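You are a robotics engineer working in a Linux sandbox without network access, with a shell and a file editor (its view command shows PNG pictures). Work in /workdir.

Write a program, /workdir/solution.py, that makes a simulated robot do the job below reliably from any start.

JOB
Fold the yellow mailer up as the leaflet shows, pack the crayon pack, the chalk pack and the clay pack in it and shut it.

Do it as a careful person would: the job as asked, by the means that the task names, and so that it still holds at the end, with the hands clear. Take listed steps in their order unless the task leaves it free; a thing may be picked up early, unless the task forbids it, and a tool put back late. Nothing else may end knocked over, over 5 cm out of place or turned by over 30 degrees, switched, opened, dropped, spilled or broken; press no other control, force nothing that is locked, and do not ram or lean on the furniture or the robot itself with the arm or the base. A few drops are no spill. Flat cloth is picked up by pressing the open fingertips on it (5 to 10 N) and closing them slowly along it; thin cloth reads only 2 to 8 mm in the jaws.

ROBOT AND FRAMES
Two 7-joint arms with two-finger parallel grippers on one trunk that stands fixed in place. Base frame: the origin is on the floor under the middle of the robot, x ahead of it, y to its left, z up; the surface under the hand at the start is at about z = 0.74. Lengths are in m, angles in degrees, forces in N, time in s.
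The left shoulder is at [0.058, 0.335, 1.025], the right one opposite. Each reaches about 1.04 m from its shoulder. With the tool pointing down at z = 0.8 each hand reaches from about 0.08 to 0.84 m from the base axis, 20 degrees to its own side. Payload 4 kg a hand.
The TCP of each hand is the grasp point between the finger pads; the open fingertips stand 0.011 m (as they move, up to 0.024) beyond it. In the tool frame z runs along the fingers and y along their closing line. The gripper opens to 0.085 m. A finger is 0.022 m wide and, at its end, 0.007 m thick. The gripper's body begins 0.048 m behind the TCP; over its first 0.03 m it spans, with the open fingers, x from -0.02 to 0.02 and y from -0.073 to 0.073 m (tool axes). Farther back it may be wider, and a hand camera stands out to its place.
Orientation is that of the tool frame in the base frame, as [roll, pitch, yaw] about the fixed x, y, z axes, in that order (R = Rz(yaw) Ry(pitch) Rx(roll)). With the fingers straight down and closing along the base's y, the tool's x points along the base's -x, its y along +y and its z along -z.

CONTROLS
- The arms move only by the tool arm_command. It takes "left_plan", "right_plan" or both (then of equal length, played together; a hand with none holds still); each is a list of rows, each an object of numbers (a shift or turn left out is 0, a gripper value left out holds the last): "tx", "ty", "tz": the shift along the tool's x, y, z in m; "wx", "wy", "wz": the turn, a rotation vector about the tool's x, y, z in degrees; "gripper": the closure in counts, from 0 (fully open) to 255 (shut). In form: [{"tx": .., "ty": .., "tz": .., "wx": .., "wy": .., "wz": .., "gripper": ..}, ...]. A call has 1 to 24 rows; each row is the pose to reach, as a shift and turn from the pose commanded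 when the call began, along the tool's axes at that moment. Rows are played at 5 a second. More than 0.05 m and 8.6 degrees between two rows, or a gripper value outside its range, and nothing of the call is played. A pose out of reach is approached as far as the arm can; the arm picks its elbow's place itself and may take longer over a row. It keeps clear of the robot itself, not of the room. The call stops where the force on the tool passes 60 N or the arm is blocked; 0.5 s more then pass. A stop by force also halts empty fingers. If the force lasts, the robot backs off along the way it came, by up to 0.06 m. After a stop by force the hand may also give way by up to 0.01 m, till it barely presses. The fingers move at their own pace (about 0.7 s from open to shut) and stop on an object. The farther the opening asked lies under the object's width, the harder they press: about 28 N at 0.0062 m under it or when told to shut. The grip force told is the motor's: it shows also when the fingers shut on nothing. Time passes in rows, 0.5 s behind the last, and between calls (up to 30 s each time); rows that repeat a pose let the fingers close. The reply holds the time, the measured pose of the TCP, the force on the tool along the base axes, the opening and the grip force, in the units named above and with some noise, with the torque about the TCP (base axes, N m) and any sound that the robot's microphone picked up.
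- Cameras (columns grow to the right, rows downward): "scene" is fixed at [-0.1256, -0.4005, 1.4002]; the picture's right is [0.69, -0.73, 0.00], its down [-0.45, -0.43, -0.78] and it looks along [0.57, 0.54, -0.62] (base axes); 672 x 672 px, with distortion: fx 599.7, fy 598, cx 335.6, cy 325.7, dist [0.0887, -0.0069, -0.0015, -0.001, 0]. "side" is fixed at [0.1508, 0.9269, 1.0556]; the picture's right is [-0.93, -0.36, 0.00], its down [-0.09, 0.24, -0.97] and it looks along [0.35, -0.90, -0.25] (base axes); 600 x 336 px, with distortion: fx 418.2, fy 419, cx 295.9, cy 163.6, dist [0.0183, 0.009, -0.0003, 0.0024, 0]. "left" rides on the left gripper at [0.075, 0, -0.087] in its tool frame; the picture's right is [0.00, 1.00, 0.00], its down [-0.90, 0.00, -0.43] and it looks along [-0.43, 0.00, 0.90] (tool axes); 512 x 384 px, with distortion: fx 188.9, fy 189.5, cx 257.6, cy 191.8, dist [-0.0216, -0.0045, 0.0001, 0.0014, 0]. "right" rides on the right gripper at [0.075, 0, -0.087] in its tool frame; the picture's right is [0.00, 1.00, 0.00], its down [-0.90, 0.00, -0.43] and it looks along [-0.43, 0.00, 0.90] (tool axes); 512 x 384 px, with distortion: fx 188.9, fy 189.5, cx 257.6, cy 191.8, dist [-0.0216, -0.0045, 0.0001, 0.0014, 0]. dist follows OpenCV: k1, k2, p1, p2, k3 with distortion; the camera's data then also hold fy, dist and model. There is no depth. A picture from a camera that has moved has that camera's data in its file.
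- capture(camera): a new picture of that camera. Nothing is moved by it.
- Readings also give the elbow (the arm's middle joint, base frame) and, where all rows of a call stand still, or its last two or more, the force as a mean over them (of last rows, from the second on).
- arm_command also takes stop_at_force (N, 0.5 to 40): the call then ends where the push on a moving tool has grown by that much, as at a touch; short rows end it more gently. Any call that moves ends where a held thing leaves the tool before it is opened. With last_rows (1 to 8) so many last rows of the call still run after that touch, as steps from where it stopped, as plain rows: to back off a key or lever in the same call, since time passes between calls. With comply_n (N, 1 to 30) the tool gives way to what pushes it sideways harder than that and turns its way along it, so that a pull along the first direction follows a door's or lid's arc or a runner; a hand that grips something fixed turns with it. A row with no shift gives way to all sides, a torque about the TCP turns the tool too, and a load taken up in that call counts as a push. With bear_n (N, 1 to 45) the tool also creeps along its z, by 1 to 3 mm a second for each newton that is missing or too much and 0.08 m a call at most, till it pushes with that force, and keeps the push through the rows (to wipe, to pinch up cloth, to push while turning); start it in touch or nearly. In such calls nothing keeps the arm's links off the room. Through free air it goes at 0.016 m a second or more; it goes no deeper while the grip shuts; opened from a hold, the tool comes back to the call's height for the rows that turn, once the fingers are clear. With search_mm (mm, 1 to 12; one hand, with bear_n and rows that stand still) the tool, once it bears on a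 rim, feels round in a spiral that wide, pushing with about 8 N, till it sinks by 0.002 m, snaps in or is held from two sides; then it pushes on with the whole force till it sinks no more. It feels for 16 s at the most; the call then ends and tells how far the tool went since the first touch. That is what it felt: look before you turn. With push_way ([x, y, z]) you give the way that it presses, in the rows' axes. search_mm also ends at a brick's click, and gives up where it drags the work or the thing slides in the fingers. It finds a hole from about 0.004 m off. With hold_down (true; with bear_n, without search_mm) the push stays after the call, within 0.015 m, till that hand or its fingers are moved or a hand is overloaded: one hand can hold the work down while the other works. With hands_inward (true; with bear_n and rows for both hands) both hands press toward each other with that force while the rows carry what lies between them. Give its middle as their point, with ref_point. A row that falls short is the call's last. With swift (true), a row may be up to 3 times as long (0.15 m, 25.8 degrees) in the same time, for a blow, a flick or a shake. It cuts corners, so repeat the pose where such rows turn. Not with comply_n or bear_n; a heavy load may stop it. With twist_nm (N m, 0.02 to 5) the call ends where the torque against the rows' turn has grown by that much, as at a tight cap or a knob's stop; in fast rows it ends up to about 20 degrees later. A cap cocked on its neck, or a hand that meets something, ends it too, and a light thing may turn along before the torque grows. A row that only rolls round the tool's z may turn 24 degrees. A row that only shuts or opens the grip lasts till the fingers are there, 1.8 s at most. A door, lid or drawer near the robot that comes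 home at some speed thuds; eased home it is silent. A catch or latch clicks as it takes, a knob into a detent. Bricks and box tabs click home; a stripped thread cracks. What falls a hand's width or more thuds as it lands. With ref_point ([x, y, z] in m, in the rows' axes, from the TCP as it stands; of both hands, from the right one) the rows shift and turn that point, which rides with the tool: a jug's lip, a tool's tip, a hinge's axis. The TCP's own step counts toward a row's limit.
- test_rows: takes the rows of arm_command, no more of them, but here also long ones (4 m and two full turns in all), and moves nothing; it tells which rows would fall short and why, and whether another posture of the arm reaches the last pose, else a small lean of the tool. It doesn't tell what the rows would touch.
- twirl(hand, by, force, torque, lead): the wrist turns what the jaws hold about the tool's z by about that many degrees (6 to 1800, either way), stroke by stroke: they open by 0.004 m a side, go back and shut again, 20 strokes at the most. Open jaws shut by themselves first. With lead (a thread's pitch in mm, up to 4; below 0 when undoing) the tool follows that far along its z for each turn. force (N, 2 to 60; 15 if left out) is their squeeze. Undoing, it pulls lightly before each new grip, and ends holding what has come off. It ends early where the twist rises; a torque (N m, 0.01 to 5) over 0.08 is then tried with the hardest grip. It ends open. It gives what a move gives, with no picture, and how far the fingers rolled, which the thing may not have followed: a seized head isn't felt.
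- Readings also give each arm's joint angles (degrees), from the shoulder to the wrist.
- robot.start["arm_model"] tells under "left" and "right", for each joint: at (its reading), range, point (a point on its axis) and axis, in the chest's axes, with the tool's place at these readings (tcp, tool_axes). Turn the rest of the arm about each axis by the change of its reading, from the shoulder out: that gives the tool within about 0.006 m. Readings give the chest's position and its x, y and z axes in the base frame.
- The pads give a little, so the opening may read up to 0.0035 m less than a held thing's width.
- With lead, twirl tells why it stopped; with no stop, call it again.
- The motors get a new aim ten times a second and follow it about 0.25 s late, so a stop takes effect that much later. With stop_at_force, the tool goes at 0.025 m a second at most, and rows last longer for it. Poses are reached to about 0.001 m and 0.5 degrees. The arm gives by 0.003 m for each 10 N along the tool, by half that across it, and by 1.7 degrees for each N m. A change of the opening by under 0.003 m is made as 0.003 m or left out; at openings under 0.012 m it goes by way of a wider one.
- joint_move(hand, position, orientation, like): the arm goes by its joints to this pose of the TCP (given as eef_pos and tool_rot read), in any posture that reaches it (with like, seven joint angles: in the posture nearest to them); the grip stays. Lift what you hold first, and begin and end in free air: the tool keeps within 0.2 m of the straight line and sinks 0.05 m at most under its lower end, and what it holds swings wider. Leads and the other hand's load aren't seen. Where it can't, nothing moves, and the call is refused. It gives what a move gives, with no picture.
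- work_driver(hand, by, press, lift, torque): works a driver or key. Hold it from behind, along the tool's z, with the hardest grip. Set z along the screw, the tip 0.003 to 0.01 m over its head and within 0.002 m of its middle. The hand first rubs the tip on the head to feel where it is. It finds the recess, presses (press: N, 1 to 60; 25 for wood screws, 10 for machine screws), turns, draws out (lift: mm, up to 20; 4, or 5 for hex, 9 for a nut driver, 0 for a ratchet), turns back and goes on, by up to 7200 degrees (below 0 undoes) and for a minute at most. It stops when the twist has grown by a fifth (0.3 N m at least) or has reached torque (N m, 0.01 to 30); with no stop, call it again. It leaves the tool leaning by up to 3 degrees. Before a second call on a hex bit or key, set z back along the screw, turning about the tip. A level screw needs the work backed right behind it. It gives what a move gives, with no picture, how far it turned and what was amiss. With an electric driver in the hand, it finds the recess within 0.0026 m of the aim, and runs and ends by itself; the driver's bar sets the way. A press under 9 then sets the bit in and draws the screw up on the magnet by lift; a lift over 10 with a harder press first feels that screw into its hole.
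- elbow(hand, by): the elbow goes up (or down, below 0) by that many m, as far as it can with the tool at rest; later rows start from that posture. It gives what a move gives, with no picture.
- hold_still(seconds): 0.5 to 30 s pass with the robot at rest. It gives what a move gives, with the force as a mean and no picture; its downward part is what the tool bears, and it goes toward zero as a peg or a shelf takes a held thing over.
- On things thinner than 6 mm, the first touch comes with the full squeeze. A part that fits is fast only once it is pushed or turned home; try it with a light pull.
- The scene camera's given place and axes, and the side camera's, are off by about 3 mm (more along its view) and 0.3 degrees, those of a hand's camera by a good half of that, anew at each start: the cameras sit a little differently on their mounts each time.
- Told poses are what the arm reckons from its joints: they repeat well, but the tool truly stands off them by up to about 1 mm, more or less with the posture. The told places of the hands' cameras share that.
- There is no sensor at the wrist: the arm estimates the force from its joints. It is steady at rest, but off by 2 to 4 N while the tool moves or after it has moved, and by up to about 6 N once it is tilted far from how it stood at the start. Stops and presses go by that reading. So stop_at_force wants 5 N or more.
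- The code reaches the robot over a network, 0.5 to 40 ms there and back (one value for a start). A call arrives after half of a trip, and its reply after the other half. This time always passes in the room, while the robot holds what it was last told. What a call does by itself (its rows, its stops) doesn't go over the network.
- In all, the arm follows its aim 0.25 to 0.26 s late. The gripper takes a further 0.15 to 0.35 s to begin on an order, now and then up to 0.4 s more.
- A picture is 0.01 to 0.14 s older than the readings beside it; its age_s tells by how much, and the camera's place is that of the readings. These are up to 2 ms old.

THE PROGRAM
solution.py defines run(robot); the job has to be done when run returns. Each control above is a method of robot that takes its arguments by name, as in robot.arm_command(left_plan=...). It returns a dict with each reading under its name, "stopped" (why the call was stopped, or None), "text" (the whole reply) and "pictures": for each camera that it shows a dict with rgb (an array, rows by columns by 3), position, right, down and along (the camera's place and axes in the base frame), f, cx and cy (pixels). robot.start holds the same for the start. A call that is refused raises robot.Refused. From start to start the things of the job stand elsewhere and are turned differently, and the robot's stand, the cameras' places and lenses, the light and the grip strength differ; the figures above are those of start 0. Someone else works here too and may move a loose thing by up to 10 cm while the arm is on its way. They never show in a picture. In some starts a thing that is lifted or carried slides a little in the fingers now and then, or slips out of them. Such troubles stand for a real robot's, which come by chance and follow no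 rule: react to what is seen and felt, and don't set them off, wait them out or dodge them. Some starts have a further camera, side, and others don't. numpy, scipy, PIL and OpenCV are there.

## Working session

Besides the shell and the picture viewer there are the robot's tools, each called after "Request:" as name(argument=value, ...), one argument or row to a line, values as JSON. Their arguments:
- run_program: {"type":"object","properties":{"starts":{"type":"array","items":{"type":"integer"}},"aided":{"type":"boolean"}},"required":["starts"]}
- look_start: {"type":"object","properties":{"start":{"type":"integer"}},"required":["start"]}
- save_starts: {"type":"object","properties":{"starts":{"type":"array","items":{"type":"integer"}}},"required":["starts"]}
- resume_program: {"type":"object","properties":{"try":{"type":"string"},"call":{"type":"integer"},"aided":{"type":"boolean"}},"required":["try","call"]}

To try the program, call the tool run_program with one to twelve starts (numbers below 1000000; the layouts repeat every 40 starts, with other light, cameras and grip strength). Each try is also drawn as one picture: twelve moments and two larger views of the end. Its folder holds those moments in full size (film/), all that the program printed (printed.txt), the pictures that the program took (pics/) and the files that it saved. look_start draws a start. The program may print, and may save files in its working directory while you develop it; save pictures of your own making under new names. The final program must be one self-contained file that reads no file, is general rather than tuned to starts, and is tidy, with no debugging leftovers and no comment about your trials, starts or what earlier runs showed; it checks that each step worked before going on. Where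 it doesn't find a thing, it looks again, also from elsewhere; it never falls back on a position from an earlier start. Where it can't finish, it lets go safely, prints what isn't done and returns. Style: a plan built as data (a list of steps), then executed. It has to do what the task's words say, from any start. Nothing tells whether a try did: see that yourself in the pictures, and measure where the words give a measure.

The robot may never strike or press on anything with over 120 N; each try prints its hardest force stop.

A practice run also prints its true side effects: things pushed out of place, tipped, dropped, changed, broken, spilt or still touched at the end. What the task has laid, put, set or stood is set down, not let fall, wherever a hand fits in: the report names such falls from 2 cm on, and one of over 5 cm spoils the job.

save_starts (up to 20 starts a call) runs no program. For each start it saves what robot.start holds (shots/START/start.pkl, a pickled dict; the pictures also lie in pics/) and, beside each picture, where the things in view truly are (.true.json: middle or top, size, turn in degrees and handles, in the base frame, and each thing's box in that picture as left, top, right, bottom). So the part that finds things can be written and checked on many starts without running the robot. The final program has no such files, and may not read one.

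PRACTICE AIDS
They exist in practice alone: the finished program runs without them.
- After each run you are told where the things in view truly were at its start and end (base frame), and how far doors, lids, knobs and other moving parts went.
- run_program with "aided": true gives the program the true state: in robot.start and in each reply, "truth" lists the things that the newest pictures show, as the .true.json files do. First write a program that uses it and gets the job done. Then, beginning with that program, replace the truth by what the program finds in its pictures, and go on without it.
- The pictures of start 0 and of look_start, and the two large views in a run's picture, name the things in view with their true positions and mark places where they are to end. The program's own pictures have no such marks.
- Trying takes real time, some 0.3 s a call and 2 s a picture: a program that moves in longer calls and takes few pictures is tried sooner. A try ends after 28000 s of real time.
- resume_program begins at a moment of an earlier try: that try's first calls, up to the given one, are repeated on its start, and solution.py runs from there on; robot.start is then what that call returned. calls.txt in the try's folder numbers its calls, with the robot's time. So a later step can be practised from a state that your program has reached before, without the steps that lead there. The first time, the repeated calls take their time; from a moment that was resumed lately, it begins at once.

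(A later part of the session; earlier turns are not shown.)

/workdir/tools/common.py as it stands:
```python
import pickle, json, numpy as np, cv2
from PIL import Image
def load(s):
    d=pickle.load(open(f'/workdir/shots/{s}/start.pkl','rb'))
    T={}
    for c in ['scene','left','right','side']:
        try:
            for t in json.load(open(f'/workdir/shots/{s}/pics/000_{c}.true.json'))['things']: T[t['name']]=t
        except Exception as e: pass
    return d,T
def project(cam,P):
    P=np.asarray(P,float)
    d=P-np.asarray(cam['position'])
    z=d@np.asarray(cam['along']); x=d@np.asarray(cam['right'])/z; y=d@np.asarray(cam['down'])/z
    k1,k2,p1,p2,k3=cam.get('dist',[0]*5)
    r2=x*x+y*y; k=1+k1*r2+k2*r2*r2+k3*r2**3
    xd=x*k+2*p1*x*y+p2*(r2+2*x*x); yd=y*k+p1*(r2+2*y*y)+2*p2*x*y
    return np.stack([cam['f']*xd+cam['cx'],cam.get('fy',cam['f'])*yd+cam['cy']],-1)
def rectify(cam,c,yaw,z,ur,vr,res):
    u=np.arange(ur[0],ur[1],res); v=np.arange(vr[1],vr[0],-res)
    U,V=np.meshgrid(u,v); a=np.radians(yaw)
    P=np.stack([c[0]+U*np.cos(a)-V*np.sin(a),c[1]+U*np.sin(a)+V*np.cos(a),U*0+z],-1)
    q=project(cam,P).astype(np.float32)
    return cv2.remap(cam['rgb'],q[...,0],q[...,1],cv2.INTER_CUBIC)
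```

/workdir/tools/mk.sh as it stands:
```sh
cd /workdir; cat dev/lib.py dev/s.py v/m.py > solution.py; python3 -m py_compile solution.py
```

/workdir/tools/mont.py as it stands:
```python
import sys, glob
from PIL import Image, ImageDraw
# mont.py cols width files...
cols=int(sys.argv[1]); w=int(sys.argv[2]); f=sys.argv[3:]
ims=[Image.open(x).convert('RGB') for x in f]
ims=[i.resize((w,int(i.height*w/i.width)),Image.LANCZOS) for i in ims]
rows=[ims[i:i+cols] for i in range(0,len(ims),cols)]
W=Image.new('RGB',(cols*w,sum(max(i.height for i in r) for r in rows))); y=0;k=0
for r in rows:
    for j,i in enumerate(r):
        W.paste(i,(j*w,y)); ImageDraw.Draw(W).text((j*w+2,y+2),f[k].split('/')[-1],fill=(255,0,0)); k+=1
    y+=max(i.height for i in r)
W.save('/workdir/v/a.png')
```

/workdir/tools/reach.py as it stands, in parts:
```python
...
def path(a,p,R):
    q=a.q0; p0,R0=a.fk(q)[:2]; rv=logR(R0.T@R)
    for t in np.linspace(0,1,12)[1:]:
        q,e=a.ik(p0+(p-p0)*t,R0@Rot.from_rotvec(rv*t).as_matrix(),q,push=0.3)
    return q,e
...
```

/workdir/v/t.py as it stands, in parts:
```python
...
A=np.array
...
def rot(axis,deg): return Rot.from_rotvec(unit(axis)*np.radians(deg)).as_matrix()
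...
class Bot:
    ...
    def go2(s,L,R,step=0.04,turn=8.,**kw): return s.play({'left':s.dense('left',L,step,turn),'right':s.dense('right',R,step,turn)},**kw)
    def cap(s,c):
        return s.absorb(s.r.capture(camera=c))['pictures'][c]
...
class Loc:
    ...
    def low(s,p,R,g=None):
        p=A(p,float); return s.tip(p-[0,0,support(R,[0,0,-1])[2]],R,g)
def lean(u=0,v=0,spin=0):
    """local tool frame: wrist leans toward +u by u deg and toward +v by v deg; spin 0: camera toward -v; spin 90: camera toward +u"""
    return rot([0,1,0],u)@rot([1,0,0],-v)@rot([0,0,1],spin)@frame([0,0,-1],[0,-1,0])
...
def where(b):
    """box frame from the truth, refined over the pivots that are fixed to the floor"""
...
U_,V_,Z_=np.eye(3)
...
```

View /workdir/v/a.png

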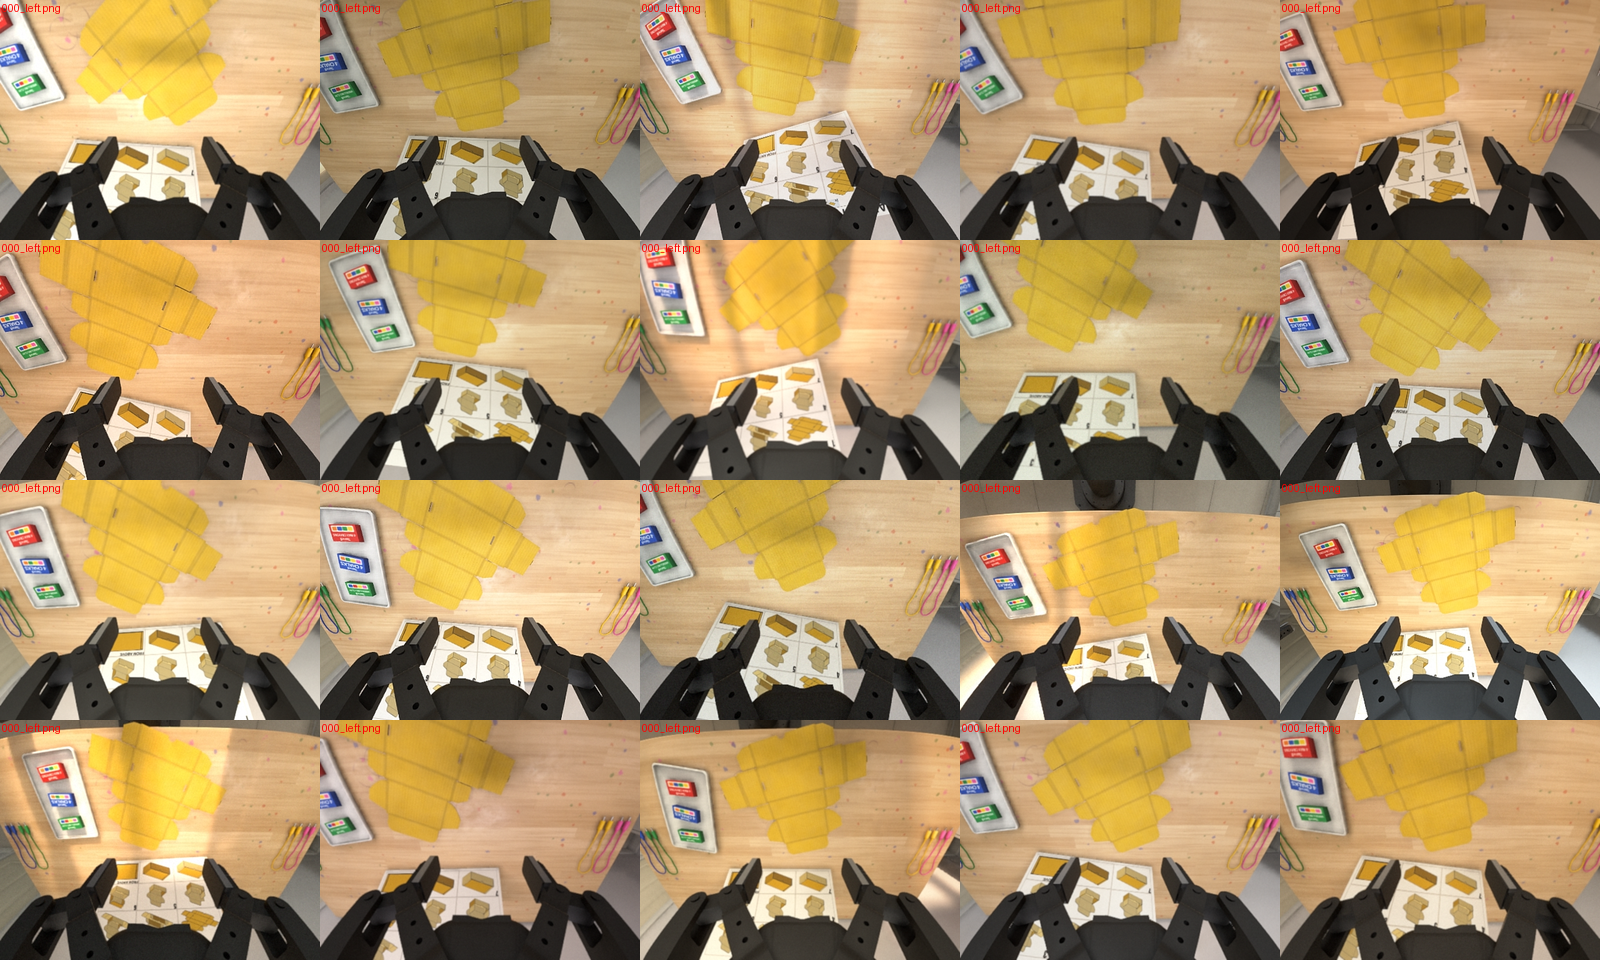

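```bash
cd /workdir; cat tools/lay.py; python3 - <<'E'
import sys; sys.path.insert(0,'tools')
from common import *
for s in range(40):
    d,T=load(s); m=T['yellow mailer']; t=T['art goods tray']; l=T['mailer leaflet']
    print(s,m['centre'],m['yaw'],'tray',t['centre'][:2],t['yaw'],'leaf',l['centre'][:2],l['yaw'],'L',np.round(d['left_eef_pos'],2),'R',np.round(d['right_eef_pos'],2), 'side' in d['pictures'])
E
ls -la --time-style=full-iso runs | tail -8
```

```text
import sys; sys.path.insert(0,'/workdir/tools')
from common import *
for s in range(40):
    d,T=load(s); m=T['yellow mailer']
    names=[k for k in T if not k.startswith('yellow')]
    tr=[t for k,t in T.items() if 'tray' in k]; lf=[t for k,t in T.items() if 'leaf' in k]
    print(s,m['centre'][:2],m['yaw'],'tray',tr[0].get('centre',tr[0].get('top'))[:2] if tr else None,tr[0].get('yaw') if tr else None,'leaf',lf[0].get('centre',lf[0].get('top'))[:2] if lf else None,lf[0].get('yaw') if lf else None,'side' in d['pictures'])
drwxr-xr-x  4 agent agent 4096 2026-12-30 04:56:48.392147465 +0000 049_start34
drwxr-xr-x  4 agent agent 4096 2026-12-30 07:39:01.068557974 +0000 050_start34
drwxr-xr-x  4 agent agent 4096 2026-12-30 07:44:12.640571115 +0000 051_start34
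drwxr-xr-x  4 agent agent 4096 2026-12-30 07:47:52.932580407 +0000 052_start34
drwxr-xr-x  4 agent agent 4096 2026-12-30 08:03:11.680619158 +0000 053_start34
drwxr-xr-x  4 agent agent 4096 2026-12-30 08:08:16.816632028 +0000 054_start34
drwxr-xr-x  4 agent agent 4096 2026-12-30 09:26:56.688831104 +0000 055_start34
drwxr-xr-x  4 agent agent 4096 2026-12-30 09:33:22.024847357 +0000 056_start34Traceback (most recent call last):
  File "<stdin>", line 4, in <module>
KeyError: 'art goods tray'
```

```bash
cd /workdir; python3 - <<'E'
import sys; sys.path.insert(0,'tools')
from common import *
for s in range(40):
    d,T=load(s); m=T['yellow mailer']; t=[v for k,v in T.items() if 'tray' in k]; l=T['mailer leaflet']
    t=t[0] if t else T['chalk pack']
    print(s,m['centre'],m['yaw'],t['name'][:9],t['centre'][:2],t['yaw'],'leaf',l['centre'][:2],l['yaw'],'L',np.round(d['left_eef_pos'],2),'R',np.round(d['right_eef_pos'],2), 'side' in d['pictures'])
print(T.keys()); print(T['mailer leaflet'],t)
E
```

```text
Traceback (most recent call last):
  File "<stdin>", line 4, in <module>
KeyError: 'mailer leaflet'
```

```bash
cd /workdir; python3 - <<'E'
import sys; sys.path.insert(0,'tools')
from common import *
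f=lambda t:(t['centre'][:2],t['yaw']) if t else None
for s in range(40):
    d,T=load(s); m=T['yellow mailer']; t=[v for k,v in T.items() if 'tray' in k]; l=[v for k,v in T.items() if 'leaf' in k]
    print(s,m['centre'],m['yaw'],'tray',f(t and t[0]),'leaf',f(l and l[0]),'L',np.round(d['left_eef_pos'],2),'R',np.round(d['right_eef_pos'],2), int('side' in d['pictures']))
print([k for k in T if 'mailer ' not in k]); print(l,t)
E
```

```text
0 [0.352, 0.209, 0.741] -52.0 tray None leaf None L [0.48 0.25 1.  ] R [ 0.5  -0.21  1.05] 1
1 [0.352, 0.212, 0.741] -79.0 tray ([0.391, -0.155], -82.0) leaf None L [0.48 0.26 1.  ] R [ 0.52 -0.15  0.98] 1
2 [0.329, 0.181, 0.741] -101.0 tray ([0.387, -0.151], -75.0) leaf ([0.725, 0.226], -72.0) L [0.49 0.23 1.06] R [ 0.5  -0.22  1.04] 1
3 [0.324, 0.184, 0.741] -85.0 tray ([0.383, -0.143], -71.0) leaf None L [0.48 0.26 1.  ] R [ 0.5  -0.21  1.04] 1
4 [0.351, 0.32, 0.741] -83.0 tray ([0.428, -0.037], -84.0) leaf None L [0.5  0.41 1.06] R [ 0.38 -0.01  1.02] 1
5 [0.426, 0.06, 0.741] -112.0 tray None leaf None L [0.53 0.13 0.98] R [ 0.41 -0.35  1.08] 1
6 [0.347, 0.157, 0.741] -104.0 tray ([0.438, -0.135], -82.0) leaf ([0.73, 0.152], -97.0) L [0.51 0.19 1.05] R [ 0.51 -0.17  0.99] 1
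7 [0.344, 0.183, 0.741] -56.0 tray ([0.367, -0.159], -94.0) leaf None L [0.49 0.24 1.06] R [ 0.5  -0.21  0.99] 1
8 [0.336, 0.179, 0.741] -120.0 tray ([0.377, -0.154], -77.0) leaf None L [0.51 0.3  1.03] R [ 0.43 -0.16  1.05] 1
9 [0.391, 0.214, 0.741] -124.0 tray ([0.453, -0.155], -82.0) leaf None L [0.49 0.24 1.  ] R [ 0.5  -0.22  1.05] 1
10 [0.401, 0.163, 0.741] -117.0 tray ([0.486, -0.163], -86.0) leaf None L [0.51 0.2  1.01] R [ 0.5  -0.2   1.03] 1
11 [0.4, 0.11, 0.741] -116.0 tray None leaf None L [0.52 0.16 1.01] R [ 0.56 -0.36  1.01] 1
12 [0.315, 0.249, 0.741] -67.0 tray ([0.395, -0.112], -79.0) leaf ([0.749, 0.254], -102.0) L [0.5  0.34 1.03] R [ 0.53 -0.13  1.  ] 1
13 [0.412, 0.083, 0.741] -73.0 tray ([0.485, -0.265], -81.0) leaf None L [0.44 0.12 1.05] R [ 0.52 -0.36  1.  ] 1
14 [0.358, 0.163, 0.741] -75.0 tray ([0.451, -0.197], -82.0) leaf None L [0.43 0.15 1.06] R [ 0.5  -0.2   0.98] 1
15 [0.361, 0.084, 0.741] -110.0 tray ([0.424, -0.238], -86.0) leaf None L [0.45 0.09 1.07] R [ 0.45 -0.31  1.05] 1
16 [0.382, 0.182, 0.741] -110.0 tray ([0.504, -0.134], -81.0) leaf None L [0.54 0.32 1.  ] R [ 0.51 -0.2   1.05] 1
17 [0.403, 0.196, 0.741] -77.0 tray ([0.503, -0.154], -101.0) leaf None L [0.49 0.23 1.04] R [ 0.5  -0.22  1.03] 1
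18 [0.383, 0.179, 0.741] -66.0 tray ([0.417, -0.203], -84.0) leaf None L [0.5  0.22 1.01] R [ 0.5  -0.22  1.  ] 1
19 [0.371, 0.165, 0.741] -75.0 tray None leaf ([0.773, 0.128], -99.0) L [0.5  0.21 1.  ] R [ 0.48 -0.25  1.07] 1
20 [0.314, 0.201, 0.741] -69.0 tray ([0.378, -0.104], -86.0) leaf None L [0.46 0.3  1.03] R [ 0.53 -0.11  0.98] 1
21 [0.352, 0.188, 0.741] -73.0 tray ([0.433, -0.164], -69.0) leaf ([0.763, 0.209], -77.0) L [0.51 0.2  1.01] R [ 0.5  -0.2   1.04] 1
22 [0.34, 0.169, 0.741] -105.0 tray None leaf ([0.742, 0.196], -80.0) L [0.53 0.26 1.01] R [ 0.49 -0.23  1.06] 1
23 [0.41, 0.211, 0.741] -84.0 tray ([0.473, -0.093], -81.0) leaf None L [0.53 0.34 0.98] R [ 0.53 -0.13  1.  ] 1
24 [0.354, 0.209, 0.741] -93.0 tray None leaf ([0.74, 0.187], -97.0) L [0.49 0.23 0.99] R [ 0.51 -0.18  1.04] 1
25 [0.327, 0.125, 0.741] -73.0 tray ([0.395, -0.261], -69.0) leaf ([0.715, 0.124], -84.0) L [0.53 0.1  0.99] R [ 0.44 -0.31  1.05] 1
26 [0.348, 0.149, 0.741] -90.0 tray ([0.368, -0.158], -95.0) leaf None L [0.44 0.13 1.06] R [ 0.5  -0.22  1.  ] 1
27 [0.314, 0.275, 0.741] -122.0 tray ([0.391, -0.11], 97.0) leaf None L [0.41 0.36 1.08] R [ 0.5  -0.34  0.98] 1
28 [0.506, 0.163, 0.741] -110.0 tray ([0.597, -0.151], -86.0) leaf None L [0.49 0.24 1.06] R [ 0.43 -0.15  1.06] 1
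29 [0.352, 0.211, 0.741] -81.0 tray ([0.372, -0.162], -81.0) leaf ([0.739, 0.198], -81.0) L [0.56 0.28 0.97] R [ 0.51 -0.18  1.03] 1
30 [0.394, 0.307, 0.741] -85.0 tray ([0.447, -0.068], -96.0) leaf None L [0.49 0.39 1.05] R [ 0.45 -0.09  1.04] 1
31 [0.429, 0.171, 0.741] -114.0 tray ([0.535, -0.185], 91.0) leaf None L [0.42 0.2  1.07] R [ 0.5  -0.21  1.06] 1
32 [0.321, 0.157, 0.741] -91.0 tray ([0.389, -0.158], -85.0) leaf ([0.728, 0.193], -102.0) L [0.48 0.25 1.05] R [ 0.5  -0.21  1.04] 1
33 [0.404, 0.208, 0.741] -114.0 tray ([0.47, -0.152], -94.0) leaf None L [0.47 0.26 1.  ] R [ 0.52 -0.15  1.04] 1
34 [0.352, 0.158, 0.741] -92.0 tray ([0.42, -0.211], -89.0) leaf ([0.758, 0.158], -86.0) L [0.52 0.17 1.01] R [ 0.5  -0.21  1.03] 1
35 [0.312, 0.171, 0.741] -78.0 tray ([0.378, -0.148], -99.0) leaf ([0.745, 0.201], -96.0) L [0.51 0.2  0.99] R [ 0.51 -0.19  1.  ] 1
36 [0.319, 0.264, 0.741] -72.0 tray ([0.376, -0.1], -94.0) leaf ([0.749, 0.241], -109.0) L [0.51 0.37 1.03] R [ 0.53 -0.13  1.01] 1
37 [0.333, 0.204, 0.741] -78.0 tray ([0.402, -0.175], -85.0) leaf ([0.729, 0.229], -85.0) L [0.54 0.32 1.  ] R [ 0.43 -0.15  1.07] 1
38 [0.398, 0.18, 0.741] -84.0 tray None leaf None L [0.54 0.21 0.98] R [ 0.55 -0.31  0.99] 1
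39 [0.339, 0.141, 0.741] -103.0 tray ([0.479, -0.115], -101.0) leaf None L [0.48 0.25 1.05] R [ 0.56 -0.28  0.98] 1
['yellow mailer', 'crayon pack', 'chalk pack', 'clay pack', 'green plug', 'blue plug', 'green lead', 'blue lead', 'art goods tray']
[] [{'name': 'art goods tray', 'centre': [0.479, -0.115, 0.747], 'size': [0.17, 0.28, 0.015], 'yaw': -101.0, 'tilt': 0, 'foot_top_z': [0.74, 0.755], 'box': [234, 147, 361, 191]}]
```

```bash
cd /workdir; ls runs/02[6-9]*/pics runs/05[0-6]*/pics | grep -c png; for d in runs/026* runs/027* runs/029* runs/050* runs/052* runs/053* runs/054*; do echo $d $(ls $d/pics | grep -v scene | grep png | tr '\n' ' '); done
```

```text
84
runs/026_start34 119_left.png 184_left.png 185_right.png
runs/027_start34 169_left.png 170_right.png 189_left.png 190_right.png 196_left.png 197_right.png 208_left.png 209_right.png 221_left.png 222_right.png
runs/029_start34 212_right.png 214_right.png 225_right.png 233_right.png 242_right.png 245_right.png
runs/050_start34 248_right.png 250_right.png 275_right.png
runs/052_start34 319_left.png
runs/053_start34 329_right.png 332_right.png 344_right.png 356_right.png
runs/054_start34 359_right.png 361_right.png 364_right.png 380_right.png 396_right.png 410_right.png 413_right.png 416_right.png 425_right.png
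```

```bash
cd /workdir; python3 tools/mont.py 3 600 runs/026*/pics/119_left.png runs/027*/pics/{169_left,221_left,222_right}.png runs/052*/pics/319_left.png runs/053*/pics/332_right.png runs/054*/pics/{364_right,413_right,425_right}.png
```

```text
(no output)
```

View /workdir/v/a.png

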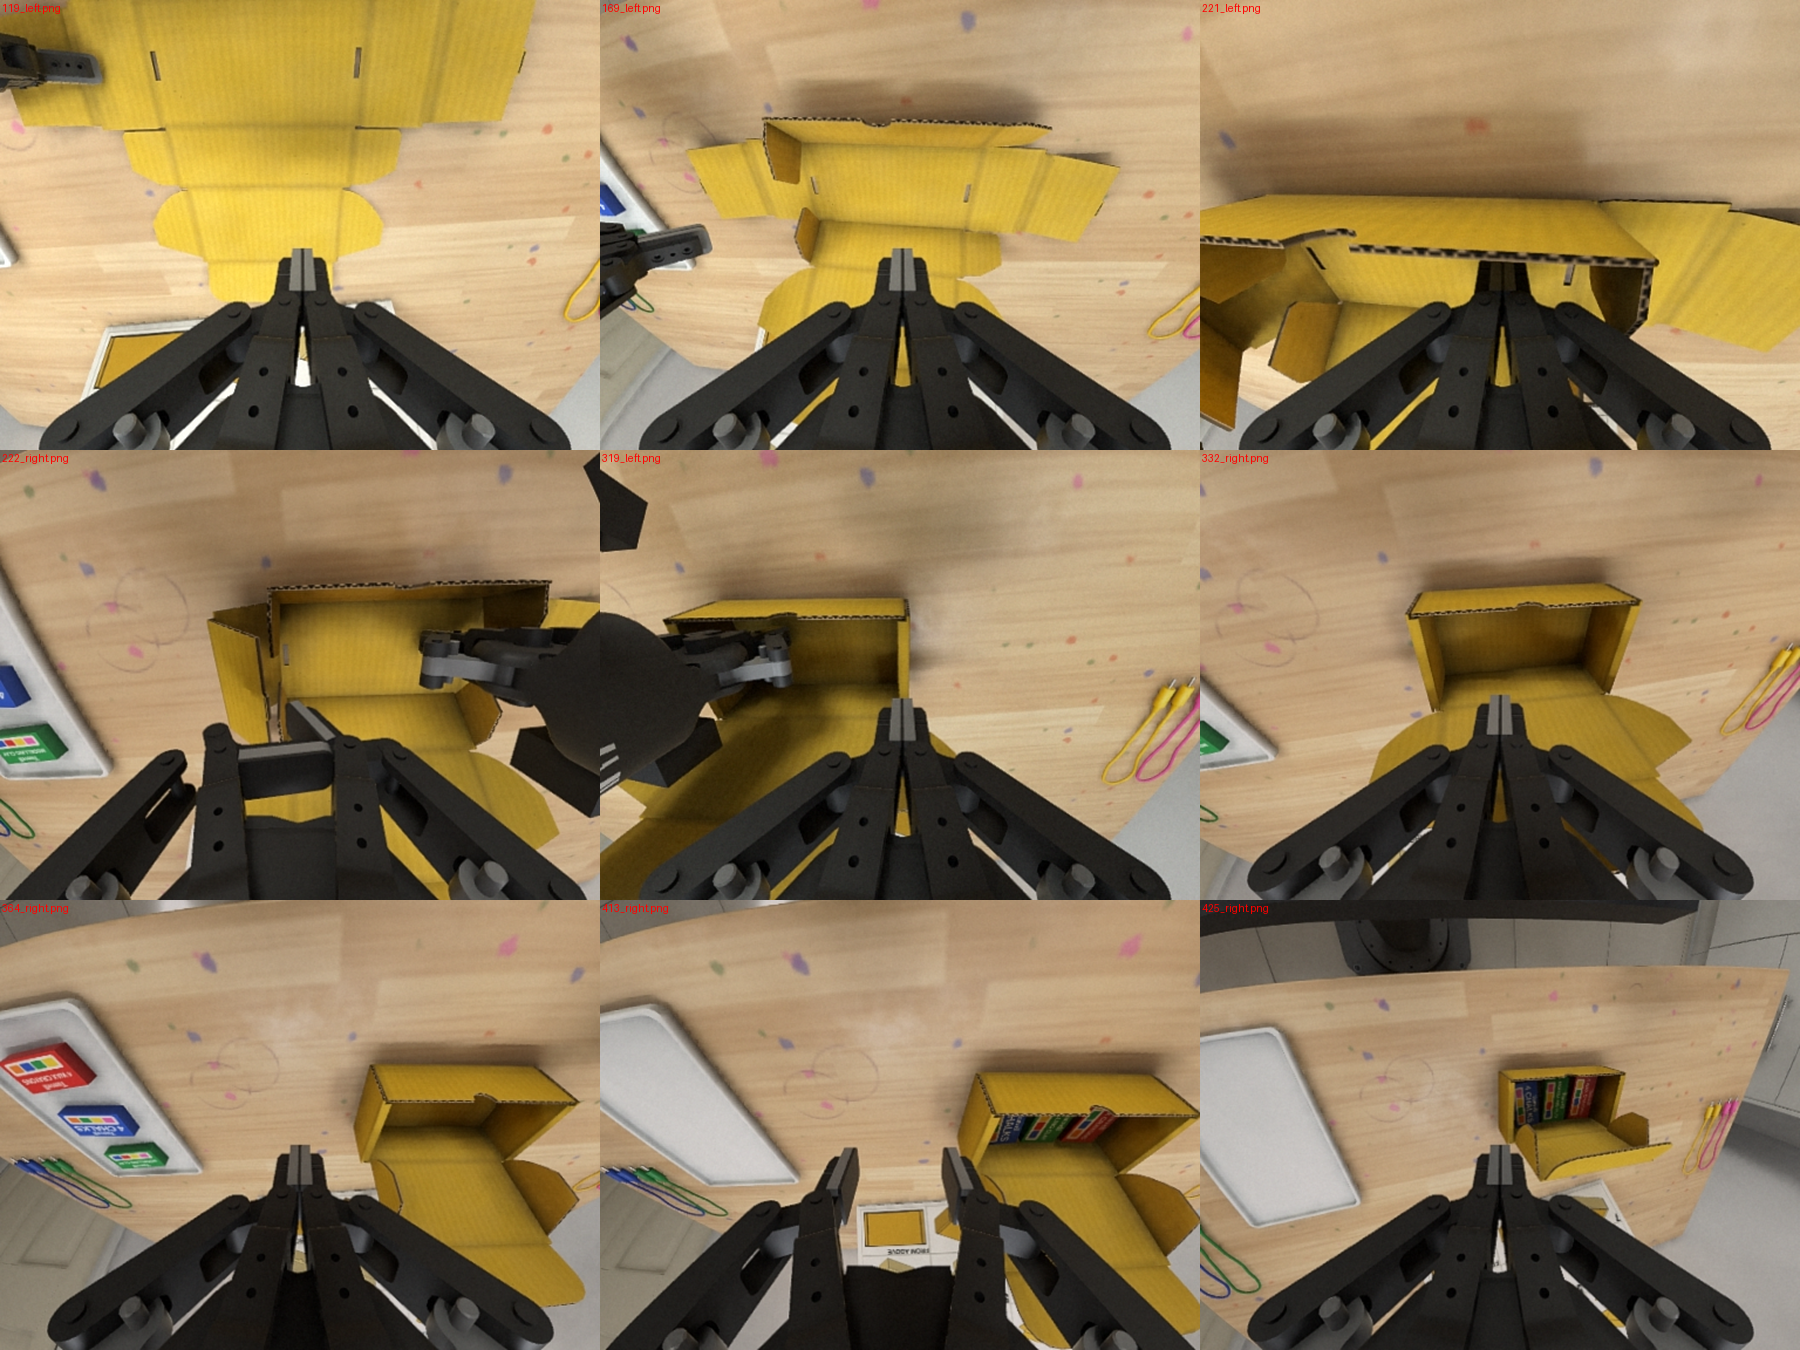

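```bash
cd /workdir; cat > v/m.py <<'E'
CAMS=('left','right')
def run(robot):
    b=Bot(robot); L=Loc(A([0.39,0.18,0.74]),rot(Z_,-90)); out=[]
    def shot():
        for c in CAMS: out.append(b.cap(c))
    b.go2([L.low([-150,60,270],lean(),255)],[L.low([150,60,270],lean(),255)]); shot()
    L=where(b); L=Loc(L.o,rot(Z_,-95))
    b.go2([L.low([-140,60,230],lean(),255)],[L.low([140,60,230],lean(),255)]); shot()
    b.go2([L.low([-140,70,230],lean(0,0,90)),L.low([-140,80,230],lean(0,0,179))],[L.low([140,70,230],lean(0,0,-90)),L.low([140,80,230],lean(0,0,-179))]); shot()
    pickle.dump((out,b.T),open('shots.pkl','wb'))
E
tools/mk.sh
```

```text
(no output)
```

Request:
run_program(
  starts=[0,2,4,5,7,8,15,16,26,27,28,39],
  aided=true,
)

```text
start 0: the program ran to its end; ended at 9 s after 10 calls; force stops 0; side effects: none; picture: runs/057_start0/film.png
truly, at the start (base frame, m): yellow mailer middle [0.352, 0.209, 0.741], turned -52.0 degrees; crayon pack middle [0.304, -0.157, 0.753], turned -74.0 degrees; yellow mailer inside top [0.355, 0.211, 0.743], turned -52.0 degrees; chalk pack middle [0.382, -0.14, 0.753], turned -83.0 degrees; clay pack middle [0.46, -0.123, 0.753], turned -75.0 degrees; yellow mailer lid middle [0.475, 0.304, 0.741], turned to -0.0 degrees (shut 90.0, open 0.0); yellow mailer right lid wing middle [0.538, 0.222, 0.741], turned to 0.0 degrees (shut 90.0, open 0.0); yellow mailer back wall middle [0.414, 0.257, 0.741], turned to -0.0 degrees (shut 90.0, open 0.0); yellow mailer right back ear middle [0.481, 0.168, 0.741], turned to 0.0 degrees (shut 90.0, open 0.0); yellow mailer tuck flap middle [0.533, 0.349, 0.741], turned to -0.0 degrees (shut 90.0, open 0.0); yellow mailer right outer wall middle [0.427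, 0.111, 0.741], turned to -0.0 degrees (shut 90.0, open 0.0); yellow mailer left lid wing middle [0.411, 0.386, 0.741], turned to 0.0 degrees (shut 90.0, open 0.0); yellow mailer left back ear middle [0.345, 0.344, 0.741], turned to 0.0 degrees (shut 90.0, open 0.0); yellow mailer right wall top middle [0.448, 0.086, 0.741], turned to -0.0 degrees (shut 90.0, open 0.0); yellow mailer right inner wall middle [0.467, 0.06, 0.741], turned to -0.0 degrees (shut 90.0, open 0.0); green plug middle [0.477, -0.327, 0.746], turned -90.0 degrees
truly, at the end (base frame, m): yellow mailer middle [0.352, 0.209, 0.741], turned -52.0 degrees; crayon pack middle [0.304, -0.157, 0.753], turned -74.0 degrees; yellow mailer inside top [0.355, 0.211, 0.743], turned -52.0 degrees; chalk pack middle [0.382, -0.14, 0.753], turned -83.0 degrees; clay pack middle [0.46, -0.123, 0.753], turned -75.0 degrees; yellow mailer right wall top middle [0.448, 0.086, 0.741], turned to -0.0 degrees (shut 90.0, open 0.0); yellow mailer lid middle [0.475, 0.304, 0.741], turned to -0.0 degrees (shut 90.0, open 0.0); yellow mailer right inner wall middle [0.467, 0.06, 0.741], turned to -0.0 degrees (shut 90.0, open 0.0); yellow mailer right outer wall middle [0.427, 0.111, 0.741], turned to -0.0 degrees (shut 90.0, open 0.0); yellow mailer left lid wing middle [0.411, 0.386, 0.741], turned to 0.0 degrees (shut 90.0, open 0.0); yellow mailer right front ear middle [0.359, 0.074, 0.741], turned to -0.0 degrees (shut 90.0, open 0.0); yellow mailer back wall middle [0.414, 0.257, 0.741], turned to -0.0 degrees (shut 90.0, open 0.0); yellow mailer tuck flap middle [0.533, 0.349, 0.741], turned to -0.0 degrees (shut 90.0, open 0.0); yellow mailer left back ear middle [0.345, 0.344, 0.741], turned to 0.0 degrees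 (shut 90.0, open 0.0); yellow mailer right back ear middle [0.481, 0.168, 0.741], turned to 0.0 degrees (shut 90.0, open 0.0); yellow mailer right lid wing middle [0.538, 0.222, 0.741], turned to 0.0 degrees (shut 90.0, open 0.0)
truly, parts that move: yellow mailer lid turns from 90 (shut) to 0 (open) degrees: -0 at the start, -0 to -0 on the way, -0 at the end; yellow mailer right lid wing turns from 90 (shut) to 0 (open) degrees: 0 at the start, 0 to 0 on the way, 0 at the end; yellow mailer back wall turns from 90 (shut) to 0 (open) degrees: -0 at the start, -0 to -0 on the way, -0 at the end; yellow mailer right back ear turns from 90 (shut) to 0 (open) degrees: 0 at the start, 0 to 0 on the way, 0 at the end; yellow mailer tuck flap turns from 90 (shut) to 0 (open) degrees: -0 at the start, -0 to -0 on the way, -0 at the end; yellow mailer right outer wall turns from 90 (shut) to 0 (open) degrees: -0 at the start, -0 to -0 on the way, -0 at the end; yellow mailer left lid wing turns from 90 (shut) to 0 (open) degrees: 0 at the start, 0 to 0 on the way, 0 at the end; yellow mailer left back ear turns from 90 (shut) to 0 (open) degrees: 0 at the start, 0 to 0 on the way, 0 at the end

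start 2: the program ran to its end; ended at 11 s after 10 calls; force stops 0; side effects: none; picture: runs/057_start2/film.png
truly, at the start (base frame, m): yellow mailer middle [0.329, 0.181, 0.741], turned -101.0 degrees; crayon pack middle [0.31, -0.171, 0.753], turned -71.0 degrees; yellow mailer inside top [0.333, 0.18, 0.743], turned -101.0 degrees; chalk pack middle [0.387, -0.151, 0.753], turned -80.0 degrees; clay pack middle [0.465, -0.131, 0.753], turned -72.0 degrees; green plug middle [0.477, -0.327, 0.746], turned -90.0 degrees; yellow mailer left lid wing middle [0.502, 0.252, 0.741], turned to 0.0 degrees (shut 90.0, open 0.0); art goods tray middle [0.387, -0.151, 0.747], turned -75.0 degrees; green plug middle [0.477, -0.353, 0.746], turned -90.0 degrees; mailer leaflet middle [0.725, 0.226, 0.873], turned -72.0 degrees; yellow mailer left back ear middle [0.427, 0.275, 0.741], turned to 0.0 degrees (shut 90.0, open 0.0); yellow mailer lid middle [0.481, 0.15, 0.741], turned to -0.0 degrees (shut 90.0, open 0.0); yellow mailer back wall middle [0.406, 0.165, 0.741], turned to -0.0 degrees (shut 90.0, open 0.0); green lead middle [0.591, -0.34, 0.743]; yellow mailer tuck flap middle [0.553, 0.136, 0.741], turned to -0.0 degrees (shut 90.0, open 0.0); blue plug middle [0.477, -0.387, 0.746], turned -90.0 degrees
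truly, at the end (base frame, m): yellow mailer middle [0.329, 0.181, 0.741], turned -101.0 degrees; crayon pack middle [0.31, -0.171, 0.753], turned -71.0 degrees; yellow mailer inside top [0.333, 0.18, 0.743], turned -101.0 degrees; chalk pack middle [0.387, -0.151, 0.753], turned -80.0 degrees; clay pack middle [0.465, -0.131, 0.753], turned -72.0 degrees; yellow mailer right back ear middle [0.383, 0.057, 0.741], turned to 0.0 degrees (shut 90.0, open 0.0); yellow mailer left back ear middle [0.427, 0.275, 0.741], turned to 0.0 degrees (shut 90.0, open 0.0); yellow mailer left wall top middle [0.36, 0.334, 0.741], turned to -0.0 degrees (shut 90.0, open 0.0); yellow mailer right lid wing middle [0.461, 0.049, 0.741], turned to 0.0 degrees (shut 90.0, open 0.0); yellow mailer left outer wall middle [0.353, 0.302, 0.741], turned to -0.0 degrees (shut 90.0, open 0.0); yellow mailer left inner wall middle [0.366, 0.365, 0.741], turned to -0.0 degrees (shut 90.0, open 0.0); yellow mailer right outer wall middle [0.305, 0.06, 0.741], turned to -0.0 degrees (shut 90.0, open 0.0); yellow mailer right wall top middle [0.298, 0.028, 0.741], turned to -0.0 degrees (shut 90.0, open 0.0); yellow mailer left lid wing middle [0.502, 0.252, 0.741], turned to 0.0 degrees (shut 90.0, open 0.0); yellow mailer right inner wall middle [0.292, -0.003, 0.741], turned to -0.0 degrees (shut 90.0, open 0.0); yellow mailer back wall middle [0.406, 0.165, 0.741], turned to -0.0 degrees (shut 90.0, open 0.0)
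truly, parts that move: yellow mailer left lid wing turns from 90 (shut) to 0 (open) degrees: 0 at the start, 0 to 0 on the way, 0 at the end; yellow mailer left back ear turns from 90 (shut) to 0 (open) degrees: 0 at the start, 0 to 0 on the way, 0 at the end; yellow mailer lid turns from 90 (shut) to 0 (open) degrees: -0 at the start, -0 to -0 on the way, -0 at the end; yellow mailer back wall turns from 90 (shut) to 0 (open) degrees: -0 at the start, -0 to -0 on the way, -0 at the end; yellow mailer tuck flap turns from 90 (shut) to 0 (open) degrees: -0 at the start, -0 to -0 on the way, -0 at the end; yellow mailer right lid wing turns from 90 (shut) to 0 (open) degrees: 0 at the start, 0 to 0 on the way, 0 at the end; yellow mailer right back ear turns from 90 (shut) to 0 (open) degrees: 0 at the start, 0 to 0 on the way, 0 at the end; yellow mailer left wall top turns from 90 (shut) to 0 (open) degrees: -0 at the start, -0 to -0 on the way, -0 at the end

start 4: the program ran to its end; ended at 8 s after 10 calls; force stops 0; side effects: none; picture: runs/057_start4/film.png
truly, at the start (base frame, m): yellow mailer middle [0.351, 0.32, 0.741], turned -83.0 degrees; crayon pack middle [0.348, -0.045, 0.753], turned -80.0 degrees; yellow mailer inside top [0.355, 0.321, 0.743], turned -83.0 degrees; chalk pack middle [0.428, -0.037, 0.753], turned -89.0 degrees; clay pack middle [0.507, -0.029, 0.753], turned -81.0 degrees; art goods tray middle [0.428, -0.037, 0.747], turned -84.0 degrees; yellow mailer right inner wall middle [0.375, 0.134, 0.741], turned to -0.0 degrees (shut 90.0, open 0.0); yellow mailer left lid wing middle [0.491, 0.443, 0.741], turned to 0.0 degrees (shut 90.0, open 0.0); yellow mailer lid middle [0.505, 0.34, 0.741], turned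 to -0.0 degrees (shut 90.0, open 0.0); yellow mailer right wall top middle [0.371, 0.165, 0.741], turned to -0.0 degrees (shut 90.0, open 0.0); yellow mailer left back ear middle [0.413, 0.44, 0.741], turned to 0.0 degrees (shut 90.0, open 0.0); yellow mailer tuck flap middle [0.577, 0.35, 0.741], turned to -0.0 degrees (shut 90.0, open 0.0); yellow mailer back wall middle [0.429, 0.33, 0.741], turned to -0.0 degrees (shut 90.0, open 0.0); yellow mailer right outer wall middle [0.367, 0.198, 0.741], turned to -0.0 degrees (shut 90.0, open 0.0); yellow mailer left outer wall middle [0.335, 0.442, 0.741], turned to -0.0 degrees (shut 90.0, open 0.0); yellow mailer right front ear middle [0.289, 0.2, 0.741], turned to -0.0 degrees (shut 90.0, open 0.0)
truly, at the end (base frame, m): yellow mailer middle [0.351, 0.32, 0.741], turned -83.0 degrees; crayon pack middle [0.348, -0.045, 0.753], turned -80.0 degrees; yellow mailer inside top [0.355, 0.321, 0.743], turned -83.0 degrees; chalk pack middle [0.428, -0.037, 0.753], turned -89.0 degrees; clay pack middle [0.507, -0.029, 0.753], turned -81.0 degrees; yellow mailer left back ear middle [0.413, 0.44, 0.741], turned to 0.0 degrees (shut 90.0, open 0.0); yellow mailer right wall top middle [0.371, 0.165, 0.741], turned to -0.0 degrees (shut 90.0, open 0.0); yellow mailer right outer wall middle [0.367, 0.198, 0.741], turned to -0.0 degrees (shut 90.0, open 0.0); yellow mailer right inner wall middle [0.375, 0.134, 0.741], turned to -0.0 degrees (shut 90.0, open 0.0); yellow mailer right back ear middle [0.442, 0.22, 0.741], turned to 0.0 degrees (shut 90.0, open 0.0); yellow mailer left lid wing middle [0.491, 0.443, 0.741], turned to 0.0 degrees (shut 90.0, open 0.0); yellow mailer left outer wall middle [0.335, 0.442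, 0.741], turned to -0.0 degrees (shut 90.0, open 0.0); yellow mailer left wall top middle [0.33, 0.475, 0.741], turned to -0.0 degrees (shut 90.0, open 0.0); yellow mailer left inner wall middle [0.326, 0.506, 0.741], turned to -0.0 degrees (shut 90.0, open 0.0); yellow mailer right front ear middle [0.289, 0.2, 0.741], turned to -0.0 degrees (shut 90.0, open 0.0); yellow mailer back wall middle [0.429, 0.33, 0.741], turned to -0.0 degrees (shut 90.0, open 0.0)
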